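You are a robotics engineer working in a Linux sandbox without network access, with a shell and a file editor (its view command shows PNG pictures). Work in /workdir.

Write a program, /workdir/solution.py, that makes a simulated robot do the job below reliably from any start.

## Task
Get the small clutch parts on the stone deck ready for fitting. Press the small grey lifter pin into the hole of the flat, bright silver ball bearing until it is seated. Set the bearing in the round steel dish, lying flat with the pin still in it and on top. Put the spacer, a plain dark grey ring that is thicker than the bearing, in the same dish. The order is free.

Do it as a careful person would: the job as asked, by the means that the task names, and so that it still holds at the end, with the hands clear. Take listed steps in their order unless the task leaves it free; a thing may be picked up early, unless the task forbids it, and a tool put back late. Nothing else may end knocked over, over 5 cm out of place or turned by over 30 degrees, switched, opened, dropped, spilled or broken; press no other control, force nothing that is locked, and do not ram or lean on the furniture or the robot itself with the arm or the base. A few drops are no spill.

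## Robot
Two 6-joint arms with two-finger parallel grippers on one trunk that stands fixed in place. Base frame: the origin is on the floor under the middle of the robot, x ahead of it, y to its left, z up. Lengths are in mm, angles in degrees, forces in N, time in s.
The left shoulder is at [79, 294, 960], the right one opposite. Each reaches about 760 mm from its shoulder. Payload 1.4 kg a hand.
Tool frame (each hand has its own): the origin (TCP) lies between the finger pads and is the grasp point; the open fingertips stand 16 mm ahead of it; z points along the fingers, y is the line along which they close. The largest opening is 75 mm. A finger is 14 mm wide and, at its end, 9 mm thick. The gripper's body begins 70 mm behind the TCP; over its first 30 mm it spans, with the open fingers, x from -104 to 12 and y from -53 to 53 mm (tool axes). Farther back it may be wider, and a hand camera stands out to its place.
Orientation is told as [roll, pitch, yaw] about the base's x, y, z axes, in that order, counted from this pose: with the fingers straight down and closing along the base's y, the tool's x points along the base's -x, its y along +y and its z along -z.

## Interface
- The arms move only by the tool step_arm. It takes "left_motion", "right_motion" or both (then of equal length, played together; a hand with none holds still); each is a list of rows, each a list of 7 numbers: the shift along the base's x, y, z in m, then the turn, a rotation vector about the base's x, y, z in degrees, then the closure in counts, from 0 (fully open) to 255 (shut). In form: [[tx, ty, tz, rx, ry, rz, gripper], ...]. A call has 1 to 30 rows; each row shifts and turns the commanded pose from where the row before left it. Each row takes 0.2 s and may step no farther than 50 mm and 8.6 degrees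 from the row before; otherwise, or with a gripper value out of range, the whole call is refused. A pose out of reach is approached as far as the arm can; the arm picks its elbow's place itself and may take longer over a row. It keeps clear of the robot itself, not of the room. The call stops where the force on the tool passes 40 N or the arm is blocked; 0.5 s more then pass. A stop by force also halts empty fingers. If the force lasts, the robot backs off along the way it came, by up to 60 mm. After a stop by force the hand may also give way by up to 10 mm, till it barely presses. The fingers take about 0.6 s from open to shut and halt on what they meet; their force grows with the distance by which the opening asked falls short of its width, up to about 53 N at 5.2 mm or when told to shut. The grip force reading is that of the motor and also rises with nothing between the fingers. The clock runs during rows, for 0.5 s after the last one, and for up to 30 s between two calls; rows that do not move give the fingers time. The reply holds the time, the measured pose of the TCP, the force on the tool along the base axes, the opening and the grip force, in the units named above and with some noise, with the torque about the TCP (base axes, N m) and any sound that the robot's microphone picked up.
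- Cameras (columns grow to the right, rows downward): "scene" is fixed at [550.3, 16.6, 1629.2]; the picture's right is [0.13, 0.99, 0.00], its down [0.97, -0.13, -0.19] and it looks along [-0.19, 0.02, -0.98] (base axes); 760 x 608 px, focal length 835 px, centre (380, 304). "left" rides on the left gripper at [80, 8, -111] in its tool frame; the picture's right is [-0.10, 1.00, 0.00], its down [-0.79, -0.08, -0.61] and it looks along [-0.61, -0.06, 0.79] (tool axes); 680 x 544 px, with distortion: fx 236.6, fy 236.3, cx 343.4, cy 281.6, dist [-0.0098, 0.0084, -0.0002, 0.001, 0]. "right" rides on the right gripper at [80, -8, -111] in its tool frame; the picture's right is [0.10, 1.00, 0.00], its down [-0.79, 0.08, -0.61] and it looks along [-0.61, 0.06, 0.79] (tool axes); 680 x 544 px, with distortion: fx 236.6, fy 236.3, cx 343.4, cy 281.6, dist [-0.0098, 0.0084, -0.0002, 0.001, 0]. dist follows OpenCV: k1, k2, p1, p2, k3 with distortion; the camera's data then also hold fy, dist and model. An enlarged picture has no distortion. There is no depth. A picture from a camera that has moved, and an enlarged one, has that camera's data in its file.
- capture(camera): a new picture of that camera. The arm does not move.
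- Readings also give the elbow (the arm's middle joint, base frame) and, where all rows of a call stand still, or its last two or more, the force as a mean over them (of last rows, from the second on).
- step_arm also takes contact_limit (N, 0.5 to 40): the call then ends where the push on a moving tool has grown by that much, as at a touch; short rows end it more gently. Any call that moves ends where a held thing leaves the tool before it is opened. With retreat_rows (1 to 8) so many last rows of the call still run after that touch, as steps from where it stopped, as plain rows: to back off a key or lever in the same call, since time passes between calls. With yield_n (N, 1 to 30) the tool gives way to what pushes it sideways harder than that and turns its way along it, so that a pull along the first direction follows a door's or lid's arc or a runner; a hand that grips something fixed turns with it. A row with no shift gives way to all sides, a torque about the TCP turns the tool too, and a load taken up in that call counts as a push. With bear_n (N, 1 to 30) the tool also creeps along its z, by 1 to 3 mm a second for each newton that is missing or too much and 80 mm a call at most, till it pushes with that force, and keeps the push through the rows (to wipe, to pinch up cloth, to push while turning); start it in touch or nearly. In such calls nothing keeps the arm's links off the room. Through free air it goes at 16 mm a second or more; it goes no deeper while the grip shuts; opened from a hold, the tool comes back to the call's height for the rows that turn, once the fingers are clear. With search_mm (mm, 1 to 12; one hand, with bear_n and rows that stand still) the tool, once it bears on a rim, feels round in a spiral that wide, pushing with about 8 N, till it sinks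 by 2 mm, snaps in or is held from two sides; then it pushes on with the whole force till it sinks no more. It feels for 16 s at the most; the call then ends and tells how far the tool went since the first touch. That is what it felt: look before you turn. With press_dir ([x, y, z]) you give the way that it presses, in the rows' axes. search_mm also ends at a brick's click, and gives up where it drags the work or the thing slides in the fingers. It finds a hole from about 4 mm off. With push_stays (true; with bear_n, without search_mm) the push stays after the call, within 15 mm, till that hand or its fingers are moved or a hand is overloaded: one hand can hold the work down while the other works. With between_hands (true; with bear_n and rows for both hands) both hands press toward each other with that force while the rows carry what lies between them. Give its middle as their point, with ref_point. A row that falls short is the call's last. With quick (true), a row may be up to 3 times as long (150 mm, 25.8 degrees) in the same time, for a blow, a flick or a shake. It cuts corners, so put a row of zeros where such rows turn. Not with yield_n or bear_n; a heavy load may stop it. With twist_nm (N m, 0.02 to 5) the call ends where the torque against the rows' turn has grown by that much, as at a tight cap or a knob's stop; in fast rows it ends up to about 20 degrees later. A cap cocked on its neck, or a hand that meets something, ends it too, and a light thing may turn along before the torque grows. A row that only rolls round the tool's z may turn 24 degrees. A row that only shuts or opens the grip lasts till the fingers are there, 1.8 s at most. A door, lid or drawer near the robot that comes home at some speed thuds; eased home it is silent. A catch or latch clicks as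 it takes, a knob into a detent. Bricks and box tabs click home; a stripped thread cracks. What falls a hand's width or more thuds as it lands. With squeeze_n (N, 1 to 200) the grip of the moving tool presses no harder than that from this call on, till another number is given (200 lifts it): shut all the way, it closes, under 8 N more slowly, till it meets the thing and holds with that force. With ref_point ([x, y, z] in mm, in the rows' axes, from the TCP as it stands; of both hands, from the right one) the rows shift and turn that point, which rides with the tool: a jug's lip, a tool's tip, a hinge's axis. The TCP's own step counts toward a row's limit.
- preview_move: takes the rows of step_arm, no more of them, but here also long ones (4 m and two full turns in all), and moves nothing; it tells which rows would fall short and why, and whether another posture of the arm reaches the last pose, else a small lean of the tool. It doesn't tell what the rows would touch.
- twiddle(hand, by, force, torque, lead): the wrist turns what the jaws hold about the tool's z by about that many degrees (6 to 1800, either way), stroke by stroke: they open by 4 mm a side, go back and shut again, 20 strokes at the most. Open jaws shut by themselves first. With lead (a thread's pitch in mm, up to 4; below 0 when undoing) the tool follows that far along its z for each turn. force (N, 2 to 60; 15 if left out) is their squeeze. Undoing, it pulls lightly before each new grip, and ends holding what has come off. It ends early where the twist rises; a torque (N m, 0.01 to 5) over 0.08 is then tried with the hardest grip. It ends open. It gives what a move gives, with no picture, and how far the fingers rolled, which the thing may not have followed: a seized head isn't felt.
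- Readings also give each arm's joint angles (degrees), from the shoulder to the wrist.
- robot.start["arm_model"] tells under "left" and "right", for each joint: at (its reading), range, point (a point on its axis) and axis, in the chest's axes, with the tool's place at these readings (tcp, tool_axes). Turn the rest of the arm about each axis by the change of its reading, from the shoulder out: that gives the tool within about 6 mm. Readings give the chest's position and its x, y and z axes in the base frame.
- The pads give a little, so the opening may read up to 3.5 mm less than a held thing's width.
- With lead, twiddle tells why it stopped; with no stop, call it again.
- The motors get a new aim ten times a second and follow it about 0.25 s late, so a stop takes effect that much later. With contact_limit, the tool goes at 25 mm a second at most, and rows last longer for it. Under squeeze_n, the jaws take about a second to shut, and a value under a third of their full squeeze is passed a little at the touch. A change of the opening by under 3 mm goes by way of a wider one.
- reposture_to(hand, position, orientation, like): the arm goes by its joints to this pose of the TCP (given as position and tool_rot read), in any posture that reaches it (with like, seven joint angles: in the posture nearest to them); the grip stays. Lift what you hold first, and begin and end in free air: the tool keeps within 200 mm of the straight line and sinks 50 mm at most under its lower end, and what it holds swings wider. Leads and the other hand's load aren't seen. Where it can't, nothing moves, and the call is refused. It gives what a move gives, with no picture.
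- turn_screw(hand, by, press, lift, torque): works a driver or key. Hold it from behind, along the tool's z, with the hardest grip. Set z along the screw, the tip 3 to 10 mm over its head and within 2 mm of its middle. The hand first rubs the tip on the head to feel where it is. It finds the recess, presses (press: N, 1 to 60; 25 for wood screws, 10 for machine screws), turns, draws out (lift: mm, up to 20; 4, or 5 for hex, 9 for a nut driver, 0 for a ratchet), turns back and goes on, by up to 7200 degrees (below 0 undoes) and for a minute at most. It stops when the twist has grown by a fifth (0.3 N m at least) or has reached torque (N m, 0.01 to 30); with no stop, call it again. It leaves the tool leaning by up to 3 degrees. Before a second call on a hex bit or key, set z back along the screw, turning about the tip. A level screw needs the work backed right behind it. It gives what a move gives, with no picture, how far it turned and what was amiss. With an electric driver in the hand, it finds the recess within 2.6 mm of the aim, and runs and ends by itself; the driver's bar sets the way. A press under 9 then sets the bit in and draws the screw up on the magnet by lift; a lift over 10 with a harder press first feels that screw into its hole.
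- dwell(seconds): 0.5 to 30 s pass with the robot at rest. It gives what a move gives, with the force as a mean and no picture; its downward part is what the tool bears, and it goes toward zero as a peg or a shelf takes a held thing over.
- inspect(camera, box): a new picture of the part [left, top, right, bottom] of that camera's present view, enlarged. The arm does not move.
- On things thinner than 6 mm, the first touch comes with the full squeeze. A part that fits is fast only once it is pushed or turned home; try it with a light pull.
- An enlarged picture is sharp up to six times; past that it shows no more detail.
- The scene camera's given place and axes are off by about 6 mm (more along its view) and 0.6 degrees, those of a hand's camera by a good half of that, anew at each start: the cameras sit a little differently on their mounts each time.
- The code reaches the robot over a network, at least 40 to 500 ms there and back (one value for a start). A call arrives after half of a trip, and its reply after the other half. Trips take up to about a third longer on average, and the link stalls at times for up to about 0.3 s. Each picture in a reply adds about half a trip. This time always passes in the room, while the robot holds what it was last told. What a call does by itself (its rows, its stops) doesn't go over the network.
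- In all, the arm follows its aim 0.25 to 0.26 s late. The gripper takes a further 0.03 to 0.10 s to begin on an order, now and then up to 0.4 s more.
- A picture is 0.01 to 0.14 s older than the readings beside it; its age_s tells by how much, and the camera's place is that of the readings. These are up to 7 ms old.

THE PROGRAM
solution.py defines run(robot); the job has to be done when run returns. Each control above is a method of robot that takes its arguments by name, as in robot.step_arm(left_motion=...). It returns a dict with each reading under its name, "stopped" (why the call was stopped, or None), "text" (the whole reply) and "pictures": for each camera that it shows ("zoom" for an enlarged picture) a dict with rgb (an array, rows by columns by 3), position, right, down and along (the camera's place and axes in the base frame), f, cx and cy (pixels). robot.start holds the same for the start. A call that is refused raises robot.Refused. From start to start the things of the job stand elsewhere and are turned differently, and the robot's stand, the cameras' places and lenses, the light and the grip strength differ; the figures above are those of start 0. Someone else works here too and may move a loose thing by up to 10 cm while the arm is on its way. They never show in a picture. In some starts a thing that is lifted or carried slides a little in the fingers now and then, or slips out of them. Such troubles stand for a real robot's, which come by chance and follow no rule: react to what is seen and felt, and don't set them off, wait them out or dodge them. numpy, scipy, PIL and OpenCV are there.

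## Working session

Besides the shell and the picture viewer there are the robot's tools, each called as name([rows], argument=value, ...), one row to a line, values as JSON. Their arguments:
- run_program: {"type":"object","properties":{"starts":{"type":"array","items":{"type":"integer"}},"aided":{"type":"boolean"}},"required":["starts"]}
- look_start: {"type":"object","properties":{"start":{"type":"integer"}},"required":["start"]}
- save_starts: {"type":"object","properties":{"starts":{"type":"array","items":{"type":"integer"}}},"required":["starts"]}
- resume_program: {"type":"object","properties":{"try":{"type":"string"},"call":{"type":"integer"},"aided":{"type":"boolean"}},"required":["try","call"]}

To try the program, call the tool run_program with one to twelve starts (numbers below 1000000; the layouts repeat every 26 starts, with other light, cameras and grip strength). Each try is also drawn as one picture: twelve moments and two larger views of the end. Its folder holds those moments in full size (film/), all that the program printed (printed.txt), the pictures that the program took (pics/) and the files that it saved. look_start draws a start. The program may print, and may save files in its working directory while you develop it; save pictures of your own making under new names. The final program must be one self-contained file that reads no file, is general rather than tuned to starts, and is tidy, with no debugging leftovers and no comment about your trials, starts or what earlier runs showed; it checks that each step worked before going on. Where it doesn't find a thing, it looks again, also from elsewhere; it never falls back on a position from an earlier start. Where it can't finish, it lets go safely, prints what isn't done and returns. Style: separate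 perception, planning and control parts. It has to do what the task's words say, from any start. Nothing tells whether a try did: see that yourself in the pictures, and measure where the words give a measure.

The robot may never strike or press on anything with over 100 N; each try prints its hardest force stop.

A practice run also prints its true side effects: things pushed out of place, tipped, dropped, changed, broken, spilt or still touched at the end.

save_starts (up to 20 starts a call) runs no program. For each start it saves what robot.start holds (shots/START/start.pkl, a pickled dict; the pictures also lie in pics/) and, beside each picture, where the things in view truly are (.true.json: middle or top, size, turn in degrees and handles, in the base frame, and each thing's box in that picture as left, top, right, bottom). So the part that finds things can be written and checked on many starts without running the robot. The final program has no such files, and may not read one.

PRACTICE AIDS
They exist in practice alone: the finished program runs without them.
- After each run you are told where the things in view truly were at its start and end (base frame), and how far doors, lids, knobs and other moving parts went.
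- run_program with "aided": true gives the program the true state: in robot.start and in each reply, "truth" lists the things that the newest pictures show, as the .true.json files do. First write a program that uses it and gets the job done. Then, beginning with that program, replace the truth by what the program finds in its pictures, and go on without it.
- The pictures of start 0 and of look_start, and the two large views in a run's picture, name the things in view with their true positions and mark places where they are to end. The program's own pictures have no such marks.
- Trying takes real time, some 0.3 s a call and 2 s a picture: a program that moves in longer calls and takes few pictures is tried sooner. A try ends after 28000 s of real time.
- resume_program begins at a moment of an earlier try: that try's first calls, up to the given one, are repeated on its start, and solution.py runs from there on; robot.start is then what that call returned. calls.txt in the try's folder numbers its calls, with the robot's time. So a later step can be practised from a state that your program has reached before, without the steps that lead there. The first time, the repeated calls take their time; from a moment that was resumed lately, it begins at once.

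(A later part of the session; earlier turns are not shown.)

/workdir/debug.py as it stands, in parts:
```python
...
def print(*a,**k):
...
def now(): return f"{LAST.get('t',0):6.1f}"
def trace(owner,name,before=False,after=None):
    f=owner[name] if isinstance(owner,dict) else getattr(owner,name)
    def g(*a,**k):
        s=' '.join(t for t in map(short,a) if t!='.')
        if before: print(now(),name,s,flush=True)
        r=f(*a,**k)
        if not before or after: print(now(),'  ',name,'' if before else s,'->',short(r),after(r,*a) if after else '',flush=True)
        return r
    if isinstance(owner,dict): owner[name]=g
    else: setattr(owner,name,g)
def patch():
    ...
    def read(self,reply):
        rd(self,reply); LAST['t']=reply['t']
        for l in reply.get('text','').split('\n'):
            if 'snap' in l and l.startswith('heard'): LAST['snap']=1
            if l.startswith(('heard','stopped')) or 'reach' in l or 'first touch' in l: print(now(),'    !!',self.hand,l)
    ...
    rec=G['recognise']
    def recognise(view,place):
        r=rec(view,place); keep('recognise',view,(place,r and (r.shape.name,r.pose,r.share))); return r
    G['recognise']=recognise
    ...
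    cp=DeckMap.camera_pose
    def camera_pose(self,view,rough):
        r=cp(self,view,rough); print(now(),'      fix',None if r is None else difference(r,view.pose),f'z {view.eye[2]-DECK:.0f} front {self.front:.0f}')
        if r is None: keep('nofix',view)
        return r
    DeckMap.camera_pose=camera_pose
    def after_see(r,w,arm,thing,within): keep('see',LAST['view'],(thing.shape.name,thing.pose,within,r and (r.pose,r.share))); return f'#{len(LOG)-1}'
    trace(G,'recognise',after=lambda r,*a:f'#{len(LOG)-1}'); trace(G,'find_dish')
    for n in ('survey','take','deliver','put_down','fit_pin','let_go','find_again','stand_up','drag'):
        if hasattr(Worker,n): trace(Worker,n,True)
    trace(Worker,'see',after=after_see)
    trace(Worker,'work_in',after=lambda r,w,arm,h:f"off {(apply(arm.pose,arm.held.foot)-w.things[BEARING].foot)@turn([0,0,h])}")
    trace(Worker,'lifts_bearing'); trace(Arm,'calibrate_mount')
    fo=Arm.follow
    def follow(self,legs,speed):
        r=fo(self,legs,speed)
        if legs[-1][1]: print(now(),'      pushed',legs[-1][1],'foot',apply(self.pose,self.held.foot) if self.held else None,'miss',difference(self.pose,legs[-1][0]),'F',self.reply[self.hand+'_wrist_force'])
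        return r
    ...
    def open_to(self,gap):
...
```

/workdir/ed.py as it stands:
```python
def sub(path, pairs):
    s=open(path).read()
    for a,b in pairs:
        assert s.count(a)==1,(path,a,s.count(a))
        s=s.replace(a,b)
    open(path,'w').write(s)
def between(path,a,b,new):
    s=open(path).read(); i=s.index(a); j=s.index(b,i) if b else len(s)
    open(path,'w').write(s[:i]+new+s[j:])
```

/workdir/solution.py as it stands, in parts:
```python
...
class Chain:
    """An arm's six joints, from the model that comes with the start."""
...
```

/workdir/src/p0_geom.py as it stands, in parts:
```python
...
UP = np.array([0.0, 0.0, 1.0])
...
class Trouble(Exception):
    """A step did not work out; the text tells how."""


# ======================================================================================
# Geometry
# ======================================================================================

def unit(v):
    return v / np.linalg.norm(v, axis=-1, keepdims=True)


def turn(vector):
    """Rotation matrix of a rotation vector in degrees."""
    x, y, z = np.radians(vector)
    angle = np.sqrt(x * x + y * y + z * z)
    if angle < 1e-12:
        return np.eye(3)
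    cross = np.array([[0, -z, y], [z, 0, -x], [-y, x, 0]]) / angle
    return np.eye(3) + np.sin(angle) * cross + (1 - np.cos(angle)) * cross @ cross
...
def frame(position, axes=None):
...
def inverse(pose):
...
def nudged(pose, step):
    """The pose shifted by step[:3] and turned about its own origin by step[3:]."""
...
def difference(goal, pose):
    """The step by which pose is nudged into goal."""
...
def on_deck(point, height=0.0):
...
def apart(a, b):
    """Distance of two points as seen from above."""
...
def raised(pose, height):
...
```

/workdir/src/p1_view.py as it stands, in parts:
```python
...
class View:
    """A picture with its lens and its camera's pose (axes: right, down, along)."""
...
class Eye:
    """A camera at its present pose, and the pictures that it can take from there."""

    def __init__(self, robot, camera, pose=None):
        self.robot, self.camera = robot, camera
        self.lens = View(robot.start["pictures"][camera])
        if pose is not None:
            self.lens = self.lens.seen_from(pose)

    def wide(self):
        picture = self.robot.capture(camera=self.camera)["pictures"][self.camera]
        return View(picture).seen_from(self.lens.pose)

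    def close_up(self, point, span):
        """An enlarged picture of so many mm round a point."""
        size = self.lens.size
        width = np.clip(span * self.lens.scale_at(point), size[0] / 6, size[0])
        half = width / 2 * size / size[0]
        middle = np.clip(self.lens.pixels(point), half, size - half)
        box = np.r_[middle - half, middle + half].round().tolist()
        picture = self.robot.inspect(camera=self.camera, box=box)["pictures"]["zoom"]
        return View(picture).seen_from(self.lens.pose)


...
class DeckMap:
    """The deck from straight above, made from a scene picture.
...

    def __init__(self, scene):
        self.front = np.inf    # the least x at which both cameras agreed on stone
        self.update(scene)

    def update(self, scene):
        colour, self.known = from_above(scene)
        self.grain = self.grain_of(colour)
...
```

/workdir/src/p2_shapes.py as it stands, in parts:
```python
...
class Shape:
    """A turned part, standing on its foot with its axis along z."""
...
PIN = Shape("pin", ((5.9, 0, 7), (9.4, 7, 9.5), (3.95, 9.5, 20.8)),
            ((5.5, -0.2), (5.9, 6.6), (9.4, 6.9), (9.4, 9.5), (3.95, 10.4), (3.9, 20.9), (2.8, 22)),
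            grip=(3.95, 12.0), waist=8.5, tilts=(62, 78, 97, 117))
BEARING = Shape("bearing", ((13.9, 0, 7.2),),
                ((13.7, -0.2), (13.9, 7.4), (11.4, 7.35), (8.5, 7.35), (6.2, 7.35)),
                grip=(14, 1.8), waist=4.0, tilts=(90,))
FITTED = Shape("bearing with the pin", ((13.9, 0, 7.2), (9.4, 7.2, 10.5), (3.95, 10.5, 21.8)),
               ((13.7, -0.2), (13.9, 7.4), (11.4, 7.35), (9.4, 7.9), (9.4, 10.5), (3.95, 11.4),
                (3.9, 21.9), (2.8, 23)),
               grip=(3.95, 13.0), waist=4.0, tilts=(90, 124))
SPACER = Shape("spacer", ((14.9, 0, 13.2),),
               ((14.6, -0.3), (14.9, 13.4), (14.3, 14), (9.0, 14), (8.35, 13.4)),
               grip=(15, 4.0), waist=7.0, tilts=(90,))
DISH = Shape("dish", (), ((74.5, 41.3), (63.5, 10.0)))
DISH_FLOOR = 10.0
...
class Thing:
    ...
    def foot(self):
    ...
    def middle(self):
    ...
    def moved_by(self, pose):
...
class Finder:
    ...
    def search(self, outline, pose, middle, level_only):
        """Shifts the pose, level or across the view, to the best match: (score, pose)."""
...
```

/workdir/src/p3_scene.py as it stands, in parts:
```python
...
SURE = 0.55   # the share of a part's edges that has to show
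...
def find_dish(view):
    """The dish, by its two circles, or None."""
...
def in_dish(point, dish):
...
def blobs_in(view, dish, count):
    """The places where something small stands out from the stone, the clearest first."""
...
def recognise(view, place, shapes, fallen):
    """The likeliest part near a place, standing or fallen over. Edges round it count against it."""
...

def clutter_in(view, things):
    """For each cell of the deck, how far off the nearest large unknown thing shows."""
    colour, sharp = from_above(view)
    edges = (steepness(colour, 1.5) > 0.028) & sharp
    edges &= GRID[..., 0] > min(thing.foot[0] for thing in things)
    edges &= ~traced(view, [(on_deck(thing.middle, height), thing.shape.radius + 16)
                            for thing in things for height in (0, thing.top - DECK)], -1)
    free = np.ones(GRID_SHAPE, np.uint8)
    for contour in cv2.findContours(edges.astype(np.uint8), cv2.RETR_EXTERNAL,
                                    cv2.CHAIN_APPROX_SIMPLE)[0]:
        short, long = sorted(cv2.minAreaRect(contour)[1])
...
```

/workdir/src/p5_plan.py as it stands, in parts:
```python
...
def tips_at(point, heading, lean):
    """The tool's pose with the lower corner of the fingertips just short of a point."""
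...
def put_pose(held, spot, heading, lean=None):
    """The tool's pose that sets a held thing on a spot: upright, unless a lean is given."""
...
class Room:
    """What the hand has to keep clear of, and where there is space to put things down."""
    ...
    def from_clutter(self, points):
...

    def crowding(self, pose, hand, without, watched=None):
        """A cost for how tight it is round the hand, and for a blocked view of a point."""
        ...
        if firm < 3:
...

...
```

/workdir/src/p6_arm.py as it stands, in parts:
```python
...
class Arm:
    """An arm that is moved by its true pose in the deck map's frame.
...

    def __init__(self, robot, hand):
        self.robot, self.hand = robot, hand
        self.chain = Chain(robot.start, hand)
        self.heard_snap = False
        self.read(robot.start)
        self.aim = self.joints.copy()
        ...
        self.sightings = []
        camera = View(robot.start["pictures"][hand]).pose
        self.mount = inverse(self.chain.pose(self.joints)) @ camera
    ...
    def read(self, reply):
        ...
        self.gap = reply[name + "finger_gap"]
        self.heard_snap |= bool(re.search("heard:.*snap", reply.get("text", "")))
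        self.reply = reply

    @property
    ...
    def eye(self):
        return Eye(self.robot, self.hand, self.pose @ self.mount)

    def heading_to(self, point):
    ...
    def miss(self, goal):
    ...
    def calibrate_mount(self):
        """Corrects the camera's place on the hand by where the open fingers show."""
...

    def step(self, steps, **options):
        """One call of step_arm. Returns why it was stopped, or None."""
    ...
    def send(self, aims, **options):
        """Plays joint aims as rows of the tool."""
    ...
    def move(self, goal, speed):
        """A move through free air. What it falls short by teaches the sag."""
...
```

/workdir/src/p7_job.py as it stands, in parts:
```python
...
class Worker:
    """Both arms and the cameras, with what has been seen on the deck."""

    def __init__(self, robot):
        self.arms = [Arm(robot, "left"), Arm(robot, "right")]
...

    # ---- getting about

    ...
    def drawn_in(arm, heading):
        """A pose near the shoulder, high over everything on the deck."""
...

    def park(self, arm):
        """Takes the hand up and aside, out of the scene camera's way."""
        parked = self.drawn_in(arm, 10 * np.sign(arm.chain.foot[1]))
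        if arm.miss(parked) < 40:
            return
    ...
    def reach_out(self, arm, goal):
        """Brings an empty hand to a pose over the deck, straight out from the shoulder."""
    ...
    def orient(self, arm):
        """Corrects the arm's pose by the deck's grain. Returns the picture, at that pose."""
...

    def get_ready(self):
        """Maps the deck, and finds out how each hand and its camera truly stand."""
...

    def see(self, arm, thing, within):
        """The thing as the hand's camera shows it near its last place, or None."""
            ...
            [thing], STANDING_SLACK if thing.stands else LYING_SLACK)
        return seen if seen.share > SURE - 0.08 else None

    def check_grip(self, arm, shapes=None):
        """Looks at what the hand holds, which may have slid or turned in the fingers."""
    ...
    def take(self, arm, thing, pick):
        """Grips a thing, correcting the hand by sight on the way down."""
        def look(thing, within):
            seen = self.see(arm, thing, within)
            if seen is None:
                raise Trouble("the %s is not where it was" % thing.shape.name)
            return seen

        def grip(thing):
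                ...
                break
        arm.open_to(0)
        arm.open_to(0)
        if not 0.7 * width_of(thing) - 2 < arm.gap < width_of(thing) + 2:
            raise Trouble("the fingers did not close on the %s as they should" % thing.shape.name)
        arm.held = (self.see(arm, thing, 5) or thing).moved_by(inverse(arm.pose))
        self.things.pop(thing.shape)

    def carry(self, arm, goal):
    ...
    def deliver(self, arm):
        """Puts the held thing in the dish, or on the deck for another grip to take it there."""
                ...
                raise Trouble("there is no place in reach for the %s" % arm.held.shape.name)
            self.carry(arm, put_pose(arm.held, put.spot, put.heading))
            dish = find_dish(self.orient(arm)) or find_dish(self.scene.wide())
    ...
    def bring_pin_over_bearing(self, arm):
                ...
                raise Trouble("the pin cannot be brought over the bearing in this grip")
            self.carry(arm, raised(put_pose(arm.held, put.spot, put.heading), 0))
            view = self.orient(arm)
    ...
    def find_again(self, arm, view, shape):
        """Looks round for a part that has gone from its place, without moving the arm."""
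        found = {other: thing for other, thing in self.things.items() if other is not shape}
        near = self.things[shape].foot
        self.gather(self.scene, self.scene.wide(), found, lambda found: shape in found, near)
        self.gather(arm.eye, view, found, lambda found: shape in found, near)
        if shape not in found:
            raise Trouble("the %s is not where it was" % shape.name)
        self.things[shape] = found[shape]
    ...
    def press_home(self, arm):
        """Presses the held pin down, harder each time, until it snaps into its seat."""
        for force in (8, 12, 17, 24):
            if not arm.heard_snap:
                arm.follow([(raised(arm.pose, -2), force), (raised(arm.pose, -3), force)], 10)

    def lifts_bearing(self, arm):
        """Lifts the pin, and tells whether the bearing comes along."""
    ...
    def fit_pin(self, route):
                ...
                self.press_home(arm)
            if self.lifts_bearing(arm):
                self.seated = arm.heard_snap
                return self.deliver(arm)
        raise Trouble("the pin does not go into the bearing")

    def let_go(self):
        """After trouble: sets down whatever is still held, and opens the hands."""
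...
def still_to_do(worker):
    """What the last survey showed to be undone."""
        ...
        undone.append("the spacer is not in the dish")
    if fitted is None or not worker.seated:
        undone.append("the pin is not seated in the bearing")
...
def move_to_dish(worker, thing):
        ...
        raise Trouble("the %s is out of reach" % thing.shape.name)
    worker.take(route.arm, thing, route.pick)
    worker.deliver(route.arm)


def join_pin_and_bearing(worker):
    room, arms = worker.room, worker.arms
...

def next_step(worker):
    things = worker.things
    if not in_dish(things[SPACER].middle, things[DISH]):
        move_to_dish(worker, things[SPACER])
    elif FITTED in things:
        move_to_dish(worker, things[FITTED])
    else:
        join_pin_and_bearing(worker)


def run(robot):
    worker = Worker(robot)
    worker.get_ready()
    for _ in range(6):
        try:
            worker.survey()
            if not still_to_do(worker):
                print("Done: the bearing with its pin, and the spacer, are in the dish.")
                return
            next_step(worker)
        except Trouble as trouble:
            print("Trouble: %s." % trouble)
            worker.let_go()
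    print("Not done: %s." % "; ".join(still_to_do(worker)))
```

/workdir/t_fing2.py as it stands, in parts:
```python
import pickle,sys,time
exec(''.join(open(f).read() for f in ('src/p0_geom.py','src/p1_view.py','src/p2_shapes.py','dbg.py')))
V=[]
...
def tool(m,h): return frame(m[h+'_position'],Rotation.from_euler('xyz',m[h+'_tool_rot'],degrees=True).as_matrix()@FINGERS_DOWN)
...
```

```bash
cd /workdir; python3 - <<'E'
from ed import *
sub('src/p0_geom.py',[('''    """A step did not work out; the text tells how."""
''','''    """A step did not work out; the text tells how."""


class Link:
    """The robot's controls, with an ear for the snap of the pin in its seat."""

    def __init__(self, robot):
        self.robot, self.start = robot, robot.start
        self.heard_snap = False

    def call(self, control, **arguments):
        try:
            reply = getattr(self.robot, control)(**arguments)
        except self.robot.Refused as refusal:
            raise Trouble("%s was refused: %s" % (control, refusal))
        self.heard_snap |= bool(re.search("heard:.*snap", reply["text"]))
        return reply
''')])
sub('src/p1_view.py',[("""    def __init__(self, robot, camera, pose=None):
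        self.robot, self.camera = robot, camera
        self.lens = View(robot.start""","""    def __init__(self, link, camera, pose=None):
        self.link, self.camera = link, camera
        self.lens = View(link.start"""),
('self.robot.capture(camera','self.link.call("capture", camera'),('self.robot.inspect(camera','self.link.call("inspect", camera')])
sub('src/p6_arm.py',[("""    def __init__(self, robot, hand):
        self.robot, self.hand = robot, hand
        self.chain = Chain(robot.start, hand)
        self.heard_snap = False
        self.read(robot.start)""","""    def __init__(self, link, hand):
        self.link, self.hand = link, hand
        self.chain = Chain(link.start, hand)
        self.read(link.start)"""),("View(robot.start","View(link.start"),
("""        self.heard_snap |= bool(re.search("heard:.*snap", reply.get("text", "")))
        self.reply = reply
""",""),("Eye(self.robot,","Eye(self.link,")])
between('src/p6_arm.py','    def step(self','    def follow','''    def send(self, aims):
        """Plays joint aims as rows of the tool."""
        rows, pose = [], self.chain.pose(self.aim)
        for aim in aims:
            step = difference(self.chain.pose(aim), pose)
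            parts = 1 + int(max(np.linalg.norm(step[:3]) / 48, np.linalg.norm(step[3:]) / 8.3))
            rows += [[*(step / parts / [1000, 1000, 1000, 1, 1, 1]).tolist(), self.closure]] * parts
            pose = nudged(pose, step)
        for first in range(0, len(rows), 30):
            reply = self.link.call("step_arm", **{self.hand + "_motion": rows[first:first + 30]})
            self.read(reply)
            if reply["stopped"] or "out of reach" in reply["text"]:
                self.aim, self.push = self.joints.copy(), 0.0
                raise Trouble("the %s arm was stopped: %s" % (self.hand, reply["stopped"] or "out of reach"))
        self.aim = aims[-1].copy()

''')
sub('src/p3_scene.py',[('''def clutter_in''','''def missing_in(found):
    """The parts that are yet to be found. The pin and the bearing may have become one."""
    if FITTED in found:
        wanted = (SPACER,)
    elif PIN in found or BEARING in found:
        wanted = (SPACER, PIN, BEARING)
    else:
        wanted = PARTS
    return [shape for shape in wanted if shape not in found]


def clutter_in''')])
sub('src/p2_shapes.py',[('DISH = Shape(','PARTS = (SPACER, FITTED, PIN, BEARING)\nDISH = Shape(')])
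sub('src/p5_plan.py',[('''    def crowding(self''','''    def is_open(self, place):
        """Whether a place is on the deck and free of large unknown things."""
        return place[0] > self.front - 15 and self.from_clutter(place[None])[0] > 5

    def crowding(self''')])
P='src/p7_job.py'
between(P,'    def __init__(self, robot):','    # ---- getting about','''    LOOKOUTS = ((520, 90, 22), (480, 200, 8), (520, 290, 22), (500, 120, 12))    # x, aside, lean

    def __init__(self, robot):
        self.link = Link(robot)
        self.arms = [Arm(self.link, "left"), Arm(self.link, "right")]
        self.scene = Eye(self.link, "scene")
        self.map = None
        self.room = None
        self.things = {}
        self.letdowns = []    # sightings that a closer look did not bear out

''')
between(P,'    def get_ready(self)','    def see(self','''    def go_to_lookout(self, arm, x, aside, lean):
        point = on_deck((x, aside * np.sign(arm.chain.foot[1])), 120)
        self.reach_out(arm, tips_at(point, arm.heading_to(point), lean))

    def get_ready(self, arm):
        """Finds out how a hand and its camera truly stand."""
        for lookout, gap in zip(self.LOOKOUTS, (50, 40, 60, 45)):
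            arm.open_to(gap)
            self.go_to_lookout(arm, *lookout)
            if arm.calibrate_mount():
                self.orient(arm)
            if arm.sightings:
                return
        raise Trouble("the %s hand's camera does not recognise the fingers and the deck" % arm.hand)

    def gather(self, eye, view, found, near=None):
        """Adds the missing parts that a camera shows to those found: the plain cases first."""
        def is_new(place):
            return all(apart(place, thing.middle) > 13 for shape, thing in found.items() if shape in PARTS)

        def merit(thing):
            letdowns = sum(other.shape is thing.shape and apart(other.middle, thing.middle) < 8
                           for other in self.letdowns)
            return thing.share - 0.08 * (letdowns + (not thing.stands))

        places = [place for place in blobs_in(view, found.get(DISH), 14)
                  if place[0] > self.map.front - 45 and (near is None or apart(place, near) < 135)]
        doubtful = []
        for place in places[:10]:
            if missing_in(found) and is_new(place):
                close_up = eye.close_up(place + 6 * UP, 75)
                thing = recognise(close_up, place, PARTS, fallen=False)
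                if merit(thing) > SURE + 0.1 and thing.shape in missing_in(found):
                    found[thing.shape] = thing
                else:
                    doubtful.append((thing, close_up, place))
        for thing, close_up, place in sorted(doubtful, key=lambda case: -merit(case[0])):
            if missing_in(found) and is_new(place):
                if self.room is not None and self.room.is_open(place):
                    thing = max(thing, recognise(close_up, place, missing_in(found), fallen=True), key=merit)
                needed = SURE - (0.17 if in_dish(place, found.get(DISH)) else 0.08)
                if merit(thing) > needed and thing.shape in missing_in(found):
                    found[thing.shape] = thing

    def survey(self):
        """Finds the dish and all parts: from above, and with the hand cameras if need be."""
        def take_in(eye, view):
            dish = found.get(DISH) or find_dish(view)
            if dish is not None:
                found[DISH] = dish
            self.gather(eye, view, found)

        def view_from_above():
            for arm in self.arms:
                self.park(arm)
            return self.scene.wide()

        found, scene = {}, view_from_above()
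        self.map = DeckMap(scene, np.inf if self.map is None else self.map.front)
        for arm in self.arms:
            if not arm.sightings:
                self.get_ready(arm)
        if any(arm.miss(self.parked(arm)) > 40 for arm in self.arms):
            scene = view_from_above()
        take_in(self.scene, scene)
        for lookout in self.LOOKOUTS[:3]:
            for arm in reversed(self.arms):
                if DISH not in found or missing_in(found):
                    arm.open_to(arm.FULL_GAP)
                    self.go_to_lookout(arm, *lookout)
                    view = self.orient(arm)
                    take_in(arm.eye, view)
        self.things = found
        if DISH not in found or missing_in(found):
            raise Trouble("the %s is not to be found" % (missing_in(found) or [DISH])[0].name)
        self.room = Room(scene, found, self.map.front)

''')
sub('src/p1_view.py',[("""    def __init__(self, scene):
        self.front = np.inf    # the least x at which both cameras agreed on stone
        self.update(scene)

    def update(self, scene):
""","""    def __init__(self, scene, front):
        self.front = front    # the least x at which both cameras agreed on stone
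""")])
sub(P,[('''    def park(self, arm):
        """Takes the hand up and aside, out of the scene camera's way."""
        parked = self.drawn_in(arm, 10 * np.sign(arm.chain.foot[1]))
''','''    def parked(self, arm):
        return self.drawn_in(arm, 10 * np.sign(arm.chain.foot[1]))

    def park(self, arm):
        """Takes the hand up and aside, out of the scene camera's way."""
        parked = self.parked(arm)
'''),("def check_grip(self, arm, shapes=None)","def check_grip(self, arm)"),
("seen.share > SURE - 0.08 else","seen.share > SURE - 0.07 else"),
("""            if seen is None:
                raise Trouble("the %s is not where it was" % thing.shape.name)
""","""            if seen is None:
                self.letdowns.append(thing)
                raise Trouble("the %s is not where it was" % thing.shape.name)
"""),
("""        arm.open_to(0)
        arm.open_to(0)
""","""        held = thing.moved_by(inverse(arm.pose))
        arm.open_to(0)
        arm.open_to(0)
"""),
("""        arm.held = (self.see(arm, thing, 5) or thing).moved_by(inverse(arm.pose))
        self.things.pop(thing.shape)
""","""        arm.held = held.moved_by(frame([0, -held.middle[1], 0]))
        del self.things[thing.shape]
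        self.check_grip(arm)
"""),
("raised(put_pose(arm.held, put.spot, put.heading), 0))","put_pose(arm.held, put.spot, put.heading))"),
("""        found = {other: thing for other, thing in self.things.items() if other is not shape}
        near = self.things[shape].foot
        self.gather(self.scene, self.scene.wide(), found, lambda found: shape in found, near)
        self.gather(arm.eye, view, found, lambda found: shape in found, near)
""","""        found = {other: thing for other, thing in self.things.items() if other is not shape}
        found[arm.held.shape] = arm.held.moved_by(arm.pose)
        near = self.things[shape].foot
        self.gather(self.scene, self.scene.wide(), found, near)
        self.gather(arm.eye, view, found, near)
"""),
("            if not arm.heard_snap:\n","            if not self.link.heard_snap:\n"),
("""            if self.lifts_bearing(arm):
                self.seated = arm.heard_snap
                return self.deliver(arm)
""","""            pressing = arm.pose
            if self.lifts_bearing(arm):
                if not self.link.heard_snap:
                    arm.move(pressing, 15)
                    self.press_home(arm)
                return self.deliver(arm)
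"""),
("if fitted is None or not worker.seated:","if fitted is None or not worker.link.heard_snap:"),
("""    worker.take(route.arm, thing, route.pick)
    worker.deliver(route.arm)
""","""    worker.take(route.arm, thing, route.pick)
    if thing.shape is FITTED:
        worker.press_home(route.arm)
    worker.deliver(route.arm)
""")])
between(P,'def next_step',None,'''def next_step(worker):
    """Does the next thing that the last survey calls for. Tells whether there was one."""
    things = worker.things
    if not in_dish(things[SPACER].middle, things[DISH]):
        move_to_dish(worker, things[SPACER])
    elif FITTED not in things:
        join_pin_and_bearing(worker)
    elif not in_dish(things[FITTED].middle, things[DISH]):
        move_to_dish(worker, things[FITTED])
    else:
        return False
    return True


def run(robot):
    worker = Worker(robot)
    for _ in range(7):
        try:
            worker.let_go()
            worker.survey()
            if not next_step(worker):
                break
        except Trouble as trouble:
            print("Trouble: %s." % trouble)
    undone = still_to_do(worker)
    print("Not done: %s." % "; ".join(undone) if undone
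          else "Done: the bearing with its pin, and the spacer, are in the dish.")
''')
sub('debug.py',[("    def recognise(view,place):\n        r=rec(view,place);","    def recognise(view,place,shapes,fallen):\n        r=rec(view,place,shapes,fallen);"),
("rd(self,reply); LAST['t']=reply['t']","rd(self,reply); LAST['t']=reply['t']; self.reply=reply"),
("'take','deliver','put_down','fit_pin','let_go',","'take','deliver','put_down','fit_pin',")])
E
sed -i 's/^def trace(owner,name,before=False,after=None):/def trace(owner,name,before=False,after=None):/' debug.py; sh mk.sh debug.py; python3 -m pyflakes solution.py 2>/dev/null | head
```

```text
(no output)
```

run_program(starts=[52,53,54,55,57,58,59,60,61,62,63,64])

```text
start 52: the program ran to its end; ended at 271 s after 143 calls; force stops 0; side effects: none; picture: runs/021_start52/film.png
truly, at the start (base frame, mm): clutch release bearing middle [460.0, -123.0, 724.0], turned -48.0 degrees; steel parts dish middle [523.0, 166.0, 741.0], turned -120.0 degrees; spacer ring middle [566.0, 5.0, 727.0], turned -31.0 degrees; clutch lifter pin middle [540.0, -130.0, 731.0], turned -90.0 degrees
truly, at the end (base frame, mm): clutch release bearing middle [511.0, 186.0, 738.0], turned -10.0 degrees; steel parts dish middle [523.0, 166.0, 741.0], turned -120.0 degrees; spacer ring middle [552.0, 165.0, 741.0], turned -15.0 degrees; clutch lifter pin middle [511.0, 186.0, 746.0], turned -49.0 degrees; rag middle [490.0, -689.0, 727.0]; low stool middle [764.0, -375.0, 800.0], turned -90.0 degrees
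Done: the bearing with its pin, and the spacer, are in the dish.
pictures 60 real 493

start 53: the program ran to its end; ended at 260 s after 159 calls; force stops 0; side effects: none; picture: runs/021_start53/film.png
truly, at the start (base frame, mm): clutch release bearing middle [543.0, 22.0, 724.0], turned 73.0 degrees; steel parts dish middle [574.0, 180.0, 741.0], turned 59.0 degrees; spacer ring middle [641.0, -33.0, 727.0], turned 41.0 degrees; clutch lifter pin middle [540.0, -180.0, 731.0], turned -90.0 degrees
truly, at the end (base frame, mm): clutch release bearing middle [555.0, 193.0, 738.0], turned 91.0 degrees; steel parts dish middle [574.0, 180.0, 741.0], turned 59.0 degrees; spacer ring middle [601.0, 180.0, 741.0], turned 47.0 degrees; clutch lifter pin middle [555.0, 193.0, 746.0], turned -51.0 degrees; low stool middle [764.0, -425.0, 800.0], turned -90.0 degrees
Done: the bearing with its pin, and the spacer, are in the dish.
pictures 74 real 483

start 54: the program ran to its end; ended at 336 s after 175 calls; force stops 0; side effects: none; picture: runs/021_start54/film.png
truly, at the start (base frame, mm): clutch release bearing middle [555.0, -182.0, 724.0], turned -68.0 degrees; steel parts dish middle [576.0, 130.0, 741.0], turned -91.0 degrees; spacer ring middle [658.0, -107.0, 727.0], turned -56.0 degrees
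truly, at the end (base frame, mm): clutch release bearing middle [598.0, 141.0, 738.0], turned -33.0 degrees; steel parts dish middle [576.0, 130.0, 741.0], turned -91.0 degrees; spacer ring middle [560.0, 120.0, 741.0], turned -19.0 degrees; clutch lifter pin middle [598.0, 140.0, 746.0], turned -57.0 degrees
Trouble: the right arm was stopped: stopped in row 11 (right hand): the held thing left the tool; the commanded pose is now the measured one.
Done: the bearing with its pin, and the spacer, are in the dish.
pictures 81 real 585

start 55: the program ran to its end; ended at 321 s after 182 calls; force stops 0; side effects: none; picture: runs/021_start55/film.png
truly, at the start (base frame, mm): clutch release bearing middle [568.0, -66.0, 724.0], turned 96.0 degrees; steel parts dish middle [577.0, 228.0, 741.0], turned -59.0 degrees; spacer ring middle [539.0, -2.0, 727.0], turned 40.0 degrees; rag middle [540.0, -689.0, 727.0]
truly, at the end (base frame, mm): clutch release bearing middle [569.0, 248.0, 738.0], turned 135.0 degrees; steel parts dish middle [577.0, 228.0, 741.0], turned -59.0 degrees; spacer ring middle [607.0, 229.0, 741.0], turned 51.0 degrees; clutch lifter pin middle [569.0, 248.0, 747.0], turned -44.0 degrees; rag middle [540.0, -689.0, 727.0]
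Trouble: the spacer is not where it was.
Done: the bearing with its pin, and the spacer, are in the dish.
pictures 78 real 550

start 57: the program ran to its end; ended at 414 s after 187 calls; force stops 0; side effects: none; picture: runs/021_start57/film.png
truly, at the start (base frame, mm): clutch release bearing middle [496.0, -39.0, 724.0], turned -37.0 degrees; steel parts dish middle [532.0, 243.0, 741.0], turned -93.0 degrees; spacer ring middle [654.0, -78.0, 727.0], turned -159.0 degrees; rag middle [540.0, -689.0, 727.0]; driver chuck middle [594.0, -780.0, 870.0], turned to 0.0 degrees (shut 0.0, open 360.0); cordless driver middle [560.0, -837.0, 808.0], turned 59.0 degrees
truly, at the end (base frame, mm): clutch release bearing middle [523.0, 264.0, 738.0], turned -5.0 degrees; steel parts dish middle [532.0, 243.0, 741.0], turned -93.0 degrees; spacer ring middle [562.0, 243.0, 741.0], turned -125.0 degrees; clutch lifter pin middle [523.0, 264.0, 746.0], turned -44.0 degrees
truly, parts that move: driver chuck turns from 0 (shut) to 360 (open) degrees: 0 at the start, 0 to 0 on the way, 0 at the end
Done: the bearing with its pin, and the spacer, are in the dish.
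pictures 67 real 618

start 58: the program ran to its end; ended at 500 s after 260 calls; force stops 0; side effects: spacer is still touched; picture: runs/021_start58/film.png
truly, at the start (base frame, mm): clutch release bearing middle [479.0, -93.0, 724.0], turned -53.0 degrees; steel parts dish middle [582.0, 243.0, 741.0], turned -54.0 degrees; spacer ring middle [656.0, 14.0, 727.0], turned 148.0 degrees; rag middle [490.0, -689.0, 727.0]; clutch lifter pin middle [540.0, -130.0, 731.0], turned -90.0 degrees; driver chuck middle [544.0, -780.0, 870.0], turned to 0.0 degrees (shut 0.0, open 360.0)
truly, at the end (base frame, mm): clutch release bearing middle [479.0, -93.0, 724.0], turned -53.0 degrees; steel parts dish middle [582.0, 243.0, 741.0], turned -54.0 degrees; spacer ring middle [576.0, 266.0, 741.0], turned 176.0 degrees; oil bottle middle [782.0, 248.0, 748.0], turned 2.0 degrees; bottle cap middle [806.0, 360.0, 748.0], turned 2.0 degrees; clutch lifter pin middle [540.0, -130.0, 731.0], turned -90.0 degrees; clutch cover middle [870.0, -22.0, 781.0], turned -82.0 degrees; rag middle [490.0, -689.0, 727.0]; low stool middle [764.0, -375.0, 800.0], turned -90.0 degrees
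truly, parts that move: driver chuck turns from 0 (shut) to 360 (open) degrees: 0 at the start, 0 to 0 on the way, 0 at the end
Trouble: the spacer is not where it was.
Trouble: the spacer does not come down on its place.
Trouble: the spacer does not come down on its place.
Trouble: the spacer does not come down on its place.
Trouble: the spacer does not come down on its place.
Trouble: the spacer does not come down on its place.
Not done: the spacer is not in the dish; the pin is not seated in the bearing; the bearing does not lie flat in the dish with the pin on top.
pictures 107 real 785

start 59: the program ran to its end; ended at 74 s after 37 calls; force stops 1, the hardest at 40 N; side effects: none; picture: runs/021_start59/film.png
truly, at the start (base frame, mm): clutch release bearing middle [446.0, 38.0, 724.0], turned -120.0 degrees; steel parts dish middle [501.0, 264.0, 741.0], turned 137.0 degrees; spacer ring middle [581.0, -74.0, 727.0], turned 106.0 degrees; clutch lifter pin middle [540.0, -130.0, 731.0], turned -90.0 degrees
truly, at the end (base frame, mm): clutch release bearing middle [446.0, 38.0, 724.0], turned -120.0 degrees; steel parts dish middle [501.0, 264.0, 741.0], turned 137.0 degrees; spacer ring middle [581.0, -74.0, 727.0], turned 106.0 degrees; clutch lifter pin middle [540.0, -130.0, 731.0], turned -90.0 degrees; clutch cover middle [870.0, -22.0, 781.0], turned -82.0 degrees; oil bottle middle [782.0, 248.0, 748.0], turned 2.0 degrees; low stool middle [764.0, -375.0, 800.0], turned -90.0 degrees; rag middle [490.0, -689.0, 727.0]
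Trouble: the left arm was stopped: stopped in row 7 (left hand): the force on the tool passed its limit at 40 N (the readings are from after the stop); the commanded pose is now the measured one.
Trouble: a pose is out of the left arm's reach.
Trouble: a pose is out of the left arm's reach.
Trouble: a pose is out of the left arm's reach.
Trouble: a pose is out of the left arm's reach.
Trouble: a pose is out of the left arm's reach.
Trouble: a pose is out of the left arm's reach.
Not done: the spacer is not in the dish; the pin is not seated in the bearing; the bearing does not lie flat in the dish with the pin on top.
pictures 13 real 109

start 60: the program ran to its end; ended at 486 s after 278 calls; force stops 0; side effects: none; picture: runs/021_start60/film.png
truly, at the start (base frame, mm): clutch release bearing middle [581.0, -16.0, 724.0], turned -149.0 degrees; steel parts dish middle [546.0, 98.0, 741.0], turned -89.0 degrees; spacer ring middle [654.0, 27.0, 727.0], turned 156.0 degrees; clutch lifter pin middle [590.0, -180.0, 731.0], turned -90.0 degrees
truly, at the end (base frame, mm): clutch release bearing middle [581.0, -16.0, 724.0], turned -149.0 degrees; steel parts dish middle [546.0, 98.0, 741.0], turned -89.0 degrees; spacer ring middle [654.0, 27.0, 727.0], turned 156.0 degrees; oil bottle middle [832.0, 198.0, 748.0], turned 2.0 degrees; bottle cap middle [856.0, 310.0, 748.0], turned 2.0 degrees; clutch lifter pin middle [590.0, -180.0, 731.0], turned -90.0 degrees
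Trouble: the spacer is not where it was.
Trouble: the spacer is not where it was.
Trouble: the spacer is not where it was.
Trouble: the spacer is not where it was.
Trouble: the spacer is not where it was.
Trouble: the spacer is not where it was.
Trouble: the spacer is not to be found.
Not done: the spacer is not in the dish; the pin is not seated in the bearing; the bearing does not lie flat in the dish with the pin on top.
pictures 164 real 848

start 61: the program ran to its end; ended at 599 s after 303 calls; force stops 0; side effects: lifter pin is still touched; picture: runs/021_start61/film.png
truly, at the start (base frame, mm): clutch release bearing middle [581.0, -138.0, 724.0], turned -8.0 degrees; steel parts dish middle [534.0, 123.0, 741.0], turned -73.0 degrees; spacer ring middle [653.0, -112.0, 727.0], turned 150.0 degrees; clutch lifter pin middle [540.0, -130.0, 731.0], turned -90.0 degrees
truly, at the end (base frame, mm): clutch release bearing middle [521.0, 212.0, 738.0], turned -16.0 degrees; steel parts dish middle [529.0, 193.0, 741.0], turned -79.0 degrees; spacer ring middle [559.0, 191.0, 741.0], turned -119.0 degrees; clutch lifter pin middle [521.0, 212.0, 746.0], turned -52.0 degrees; oil bottle middle [782.0, 248.0, 748.0], turned 2.0 degrees; bottle cap middle [806.0, 360.0, 748.0], turned 2.0 degrees; low stool middle [764.0, -375.0, 800.0], turned -90.0 degrees; clutch cover middle [870.0, -22.0, 781.0], turned -82.0 degrees; rag middle [490.0, -689.0, 727.0]
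Trouble: the right arm was stopped: stopped in row 2 (right hand): the held thing left the tool; the commanded pose is now the measured one.
Trouble: the spacer does not come down on its place.
Trouble: the bearing with the pin does not come down on its place.
Trouble: the bearing with the pin does not come down on its place.
Trouble: the bearing with the pin does not come down on its place.
Not done: the pin is not seated in the bearing; the bearing does not lie flat in the dish with the pin on top.
pictures 130 real 976

start 62: the program ran to its end; ended at 160 s after 110 calls; force stops 0; side effects: none; picture: runs/021_start62/film.png
truly, at the start (base frame, mm): clutch release bearing middle [511.0, -179.0, 724.0], turned 30.0 degrees; steel parts dish middle [590.0, 119.0, 741.0], turned -71.0 degrees; spacer ring middle [535.0, -77.0, 727.0], turned -47.0 degrees
truly, at the end (base frame, mm): clutch release bearing middle [511.0, -179.0, 724.0], turned 30.0 degrees; steel parts dish middle [590.0, 119.0, 741.0], turned -71.0 degrees; spacer ring middle [547.0, -57.0, 733.0], turned -109.0 degrees; clutch lifter pin middle [590.0, -180.0, 731.0], turned -90.0 degrees
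Trouble: the left arm was stopped: stopped in row 10 (left hand): the held thing left the tool; the commanded pose is now the measured one.
Trouble: the spacer is out of reach.
Trouble: the spacer is out of reach.
Trouble: the spacer is out of reach.
Trouble: the spacer is out of reach.
Trouble: the spacer is out of reach.
Trouble: the spacer is out of reach.
Not done: the spacer is not in the dish; the pin is not seated in the bearing; the bearing does not lie flat in the dish with the pin on top.
pictures 81 real 382

start 63: the program ran to its end; ended at 324 s after 144 calls; force stops 0; side effects: none; picture: runs/021_start63/film.png
truly, at the start (base frame, mm): clutch release bearing middle [434.0, -138.0, 724.0], turned 147.0 degrees; steel parts dish middle [488.0, 148.0, 741.0], turned -95.0 degrees; spacer ring middle [578.0, -191.0, 727.0], turned 174.0 degrees; clutch lifter pin middle [490.0, -180.0, 731.0], turned -90.0 degrees
truly, at the end (base frame, mm): clutch release bearing middle [512.0, 160.0, 738.0], turned -178.0 degrees; steel parts dish middle [488.0, 148.0, 741.0], turned -95.0 degrees; spacer ring middle [470.0, 140.0, 741.0], turned -150.0 degrees; clutch lifter pin middle [512.0, 160.0, 746.0], turned -42.0 degrees; low stool middle [714.0, -425.0, 800.0], turned -90.0 degrees
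Done: the bearing with its pin, and the spacer, are in the dish.
pictures 64 real 536

start 64: the program ran to its end; ended at 658 s after 341 calls; force stops 0; side effects: spacer is still touched; picture: runs/021_start64/film.png
truly, at the start (base frame, mm): clutch release bearing middle [473.0, -5.0, 724.0], turned 12.0 degrees; steel parts dish middle [489.0, 239.0, 741.0], turned -89.0 degrees; spacer ring middle [671.0, 93.0, 727.0], turned 176.0 degrees; clutch lifter pin middle [540.0, -130.0, 731.0], turned -90.0 degrees
truly, at the end (base frame, mm): clutch release bearing middle [473.0, -5.0, 724.0], turned 12.0 degrees; steel parts dish middle [490.0, 239.0, 741.0], turned -89.0 degrees; spacer ring middle [519.0, 243.0, 741.0], turned 175.0 degrees; oil bottle middle [782.0, 248.0, 748.0], turned 2.0 degrees; bottle cap middle [806.0, 360.0, 748.0], turned 2.0 degrees; clutch lifter pin middle [540.0, -130.0, 731.0], turned -90.0 degrees; rag middle [490.0, -689.0, 727.0]; clutch cover middle [870.0, -22.0, 781.0], turned -82.0 degrees; low stool middle [764.0, -375.0, 800.0], turned -90.0 degrees
Trouble: the spacer does not come down on its place.
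Trouble: the spacer does not come down on its place.
Trouble: the spacer does not come down on its place.
Trouble: the spacer does not come down on its place.
Trouble: the spacer does not come down on its place.
Trouble: the spacer does not come down on its place.
Trouble: the spacer does not come down on its place.
Not done: the spacer is not in the dish; the pin is not seated in the bearing; the bearing does not lie flat in the dish with the pin on top.
pictures 152 real 1040
```

```bash
cd /workdir; f(){ echo "=== $1"; grep -v "recognise\|find_dish" runs/021_start$1/trace.txt | sed -n "$2" | cut -c1-200; }; f 59 1,22p; f 58 8,62p
```

```text
=== 59
   0.0 survey 
   7.9       open_to left 50 gap 49.9 at [336.4 349.6 950.5] corner z 213.6
  16.1    calibrate_mount left -> True 
  16.1       fix [20.4  6.6  3.4  3.6  5.4  0.2] z 208 front 464
  21.0       open_to right 50 gap 49.9 at [ 335.  -346.6  949.5] corner z 212.5
  34.5    calibrate_mount right -> True 
  34.5       fix [11.  -0.3 -0.4  1.5  0.7 -3.2] z 215 front 464
  42.2 take left <spacer [595.8 -74.9 720.1] t0 s0.81> [c0 [595.8 -74.9 720.1] h-35 l34]
  48.1       open_to left 47 gap 47.2 at [334.  349.  947.6] corner z 210.6
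  58.1       fix [-4.5  5.2 -0.1  0.2  0.4 -0. ] z 102 front 464
  58.1    see left <spacer [595.8 -74.9 720.1] t0 s0.81> 10 -> <spacer [595.6 -74.7 720.1] t0 s0.93> #3
  69.7       fix [-3.6  1.7  0.1 -0.   0.1 -0. ] z 83 front 464
  69.7    see left <spacer [595.6 -74.7 720.1] t0 s0.93> 5 -> <spacer [595.7 -74.8 720.1] t0 s0.90> #4
  73.6     !! left stopped in row 7 (left hand): the force on the tool passed its limit at 40 N (the readings are from after the stop); the commanded pose is now the measured one
Trouble: the left arm was stopped: stopped in row 7 (left hand): the force on the tool passed its limit at 40 N (the readings are from after the stop); the commanded pose is now the measured one.
  73.6 survey 
Trouble: a pose is out of the left arm's reach.
  73.6 survey 
Trouble: a pose is out of the left arm's reach.
  73.6 survey 
Trouble: a pose is out of the left arm's reach.
  73.6 survey 
=== 58
  40.8 take left <spacer [663.4   8.1 720. ] t0 s0.77> [c6 [663.4   8.1 720. ] h-11 l46]
  48.4       open_to left 47 gap 47.1 at [333.7 352.8 946.9] corner z 210.0
  57.8       fix [ 1.8  1.4 -2.8 -0.1  0.3 -0.1] z 91 front 432
  57.8    see left <spacer [663.4   8.1 720. ] t0 s0.77> 10 -> None #4
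Trouble: the spacer is not where it was.
  57.8 survey 
  67.9 take right <spacer [689.5 -72.1 720. ] t0 s0.76> [c48 [689.5 -72.1 720. ] h5 l50]
  76.1       open_to right 47 gap 47.1 at [ 335.9 -350.3  947.9] corner z 211.0
  85.4       fix [ 1.7 -1.7 -1.5  0.   0.3  0.2] z 88 front 432
  85.4    see right <spacer [689.5 -72.1 720. ] t0 s0.76> 10 -> <spacer [688.5 -72.4 720.7] t0 s0.95> #9
  91.7       fix [ 0.4 -0.8 -0.6 -0.  -0.  -0.2] z 50 front 432
  91.7    see right <spacer [688.5 -72.4 720.7] t0 s0.95> 5 -> <spacer [688.6 -72.4 720.5] t0 s0.79> #10
  95.1    see right <spacer [688.6 -72.4 720.5] t0 s0.79> 5 -> <spacer [688.1 -72.1 720.2] t0 s0.83> #11
  97.1       open_to right 0 gap 28.0 at [680.6 -72.4 740. ] corner z 5.0
  98.6       open_to right 0 gap 28.0 at [680.6 -72.3 740. ] corner z 5.0
  98.6       held spacer d [-0.2 -0.   0.2 -0.   0.   0. ] lean 50.2 s0.81
  98.6 deliver right
  98.6 put_down right [c66 [500.  10. 720.] h35 lNone]
 105.7       fix [-2.4 -1.8 -0.2 -0.2 -0.  -0.3] z 53 front 432
 105.7    lower [c66 [500.  10. 720.] h35 lNone]
 105.7       held spacer d [ 0.6 -0.4 -2.1  0.1  0.2 -0.1] lean 50.4 s0.78
 116.8       open_to right 44 gap 43.9 at [496.2   8.7 739.3] corner z 4.3
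 119.7 survey 
 126.5 take left <spacer [503.1  14.1 720. ] t0 s0.66> [c0 [503.1  14.1 720. ] h-33 l22]
 132.9       open_to left 47 gap 47.1 at [333.3 346.9 947.6] corner z 210.7
 141.3       fix [-1.5  1.2  1.3  0.3 -0.3  0.3] z 150 front 432
 141.3    see left <spacer [503.1  14.1 720. ] t0 s0.66> 10 -> <spacer [502.5  14.9 721.6] t0 s0.91> #17
 148.7       fix [ 0.1 -0.4 -0.5  0.1 -0.  -0.1] z 110 front 432
 148.7    see left <spacer [502.5  14.9 721.6] t0 s0.91> 5 -> <spacer [502.2  15.  721.3] t0 s0.94> #18
 156.5    see left <spacer [502.2  15.  721.3] t0 s0.94> 5 -> <spacer [502.7  15.2 721.2] t0 s0.97> #19
 158.6       open_to left 0 gap 29.0 at [498.9  16.8 741.4] corner z 4.4
 160.1       open_to left 0 gap 29.0 at [498.9  16.8 741.4] corner z 4.4
 160.1       held spacer d [-0.6 -0.   0.1  0.3 -0.2 -0.1] lean 21.7 s0.94
 160.1 deliver left
 168.4       fix [ 1.6 -1.1  0.6 -0.5 -0.1 -0.1] z 148 front 432
 168.4    lower [c0 [581.  262.8 730. ] h-4 lNone]
 168.4       held spacer d [ 0.1 -0.1  0.3  0.1  0.3 -0. ] lean 22.0 s0.76
Trouble: the spacer does not come down on its place.
 184.2 put_down left [c0 [490. 310. 720.] h1 lNone]
 189.5       fix [-0.7  0.1 -0.2 -0.1 -0.   0. ] z 148 front 432
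 189.5    lower [c0 [490. 310. 720.] h1 lNone]
 189.5       held spacer d [-0.2 -0.   0.2  0.  -0.1 -0. ] lean 21.9 s0.78
 201.8       open_to left 41 gap 41.2 at [486.7 310.5 740.2] corner z 3.2
 204.8 survey 
 209.7 take left <spacer [492.4 311.2 720.1] t0 s0.87> [c0 [492.4 311.2 720.1] h2 l22]
 224.0       open_to left 47 gap 46.7 at [335.5 347.1 949.8] corner z 212.8
 230.7       fix [ 0.3  1.6  0.7 -0.1 -0.1  0.2] z 148 front 432
 230.7    see left <spacer [492.4 311.2 720.1] t0 s0.87> 10 -> <spacer [491.6 311.4 721.4] t0 s0.92> #34
 236.6       fix [ 0.4  0.3 -0.3 -0.   0.   0. ] z 110 front 432
 236.6    see left <spacer [491.6 311.4 721.4] t0 s0.92> 5 -> <spacer [491.3 311.3 721.3] t0 s0.96> #35
 246.4    see left <spacer [491.3 311.3 721.3] t0 s0.96> 5 -> <spacer [491.4 311.2 721.3] t0 s0.94> #36
 248.5       open_to left 0 gap 25.0 at [489.4 310.7 743. ] corner z 6.0
 250.0       open_to left 0 gap 25.0 at [489.4 310.7 743. ] corner z 6.0
 250.0       held spacer d [-0.1 -0.2  0.   0.2 -0.3 -0.1] lean 21.6 s0.88
 250.0 deliver left
```

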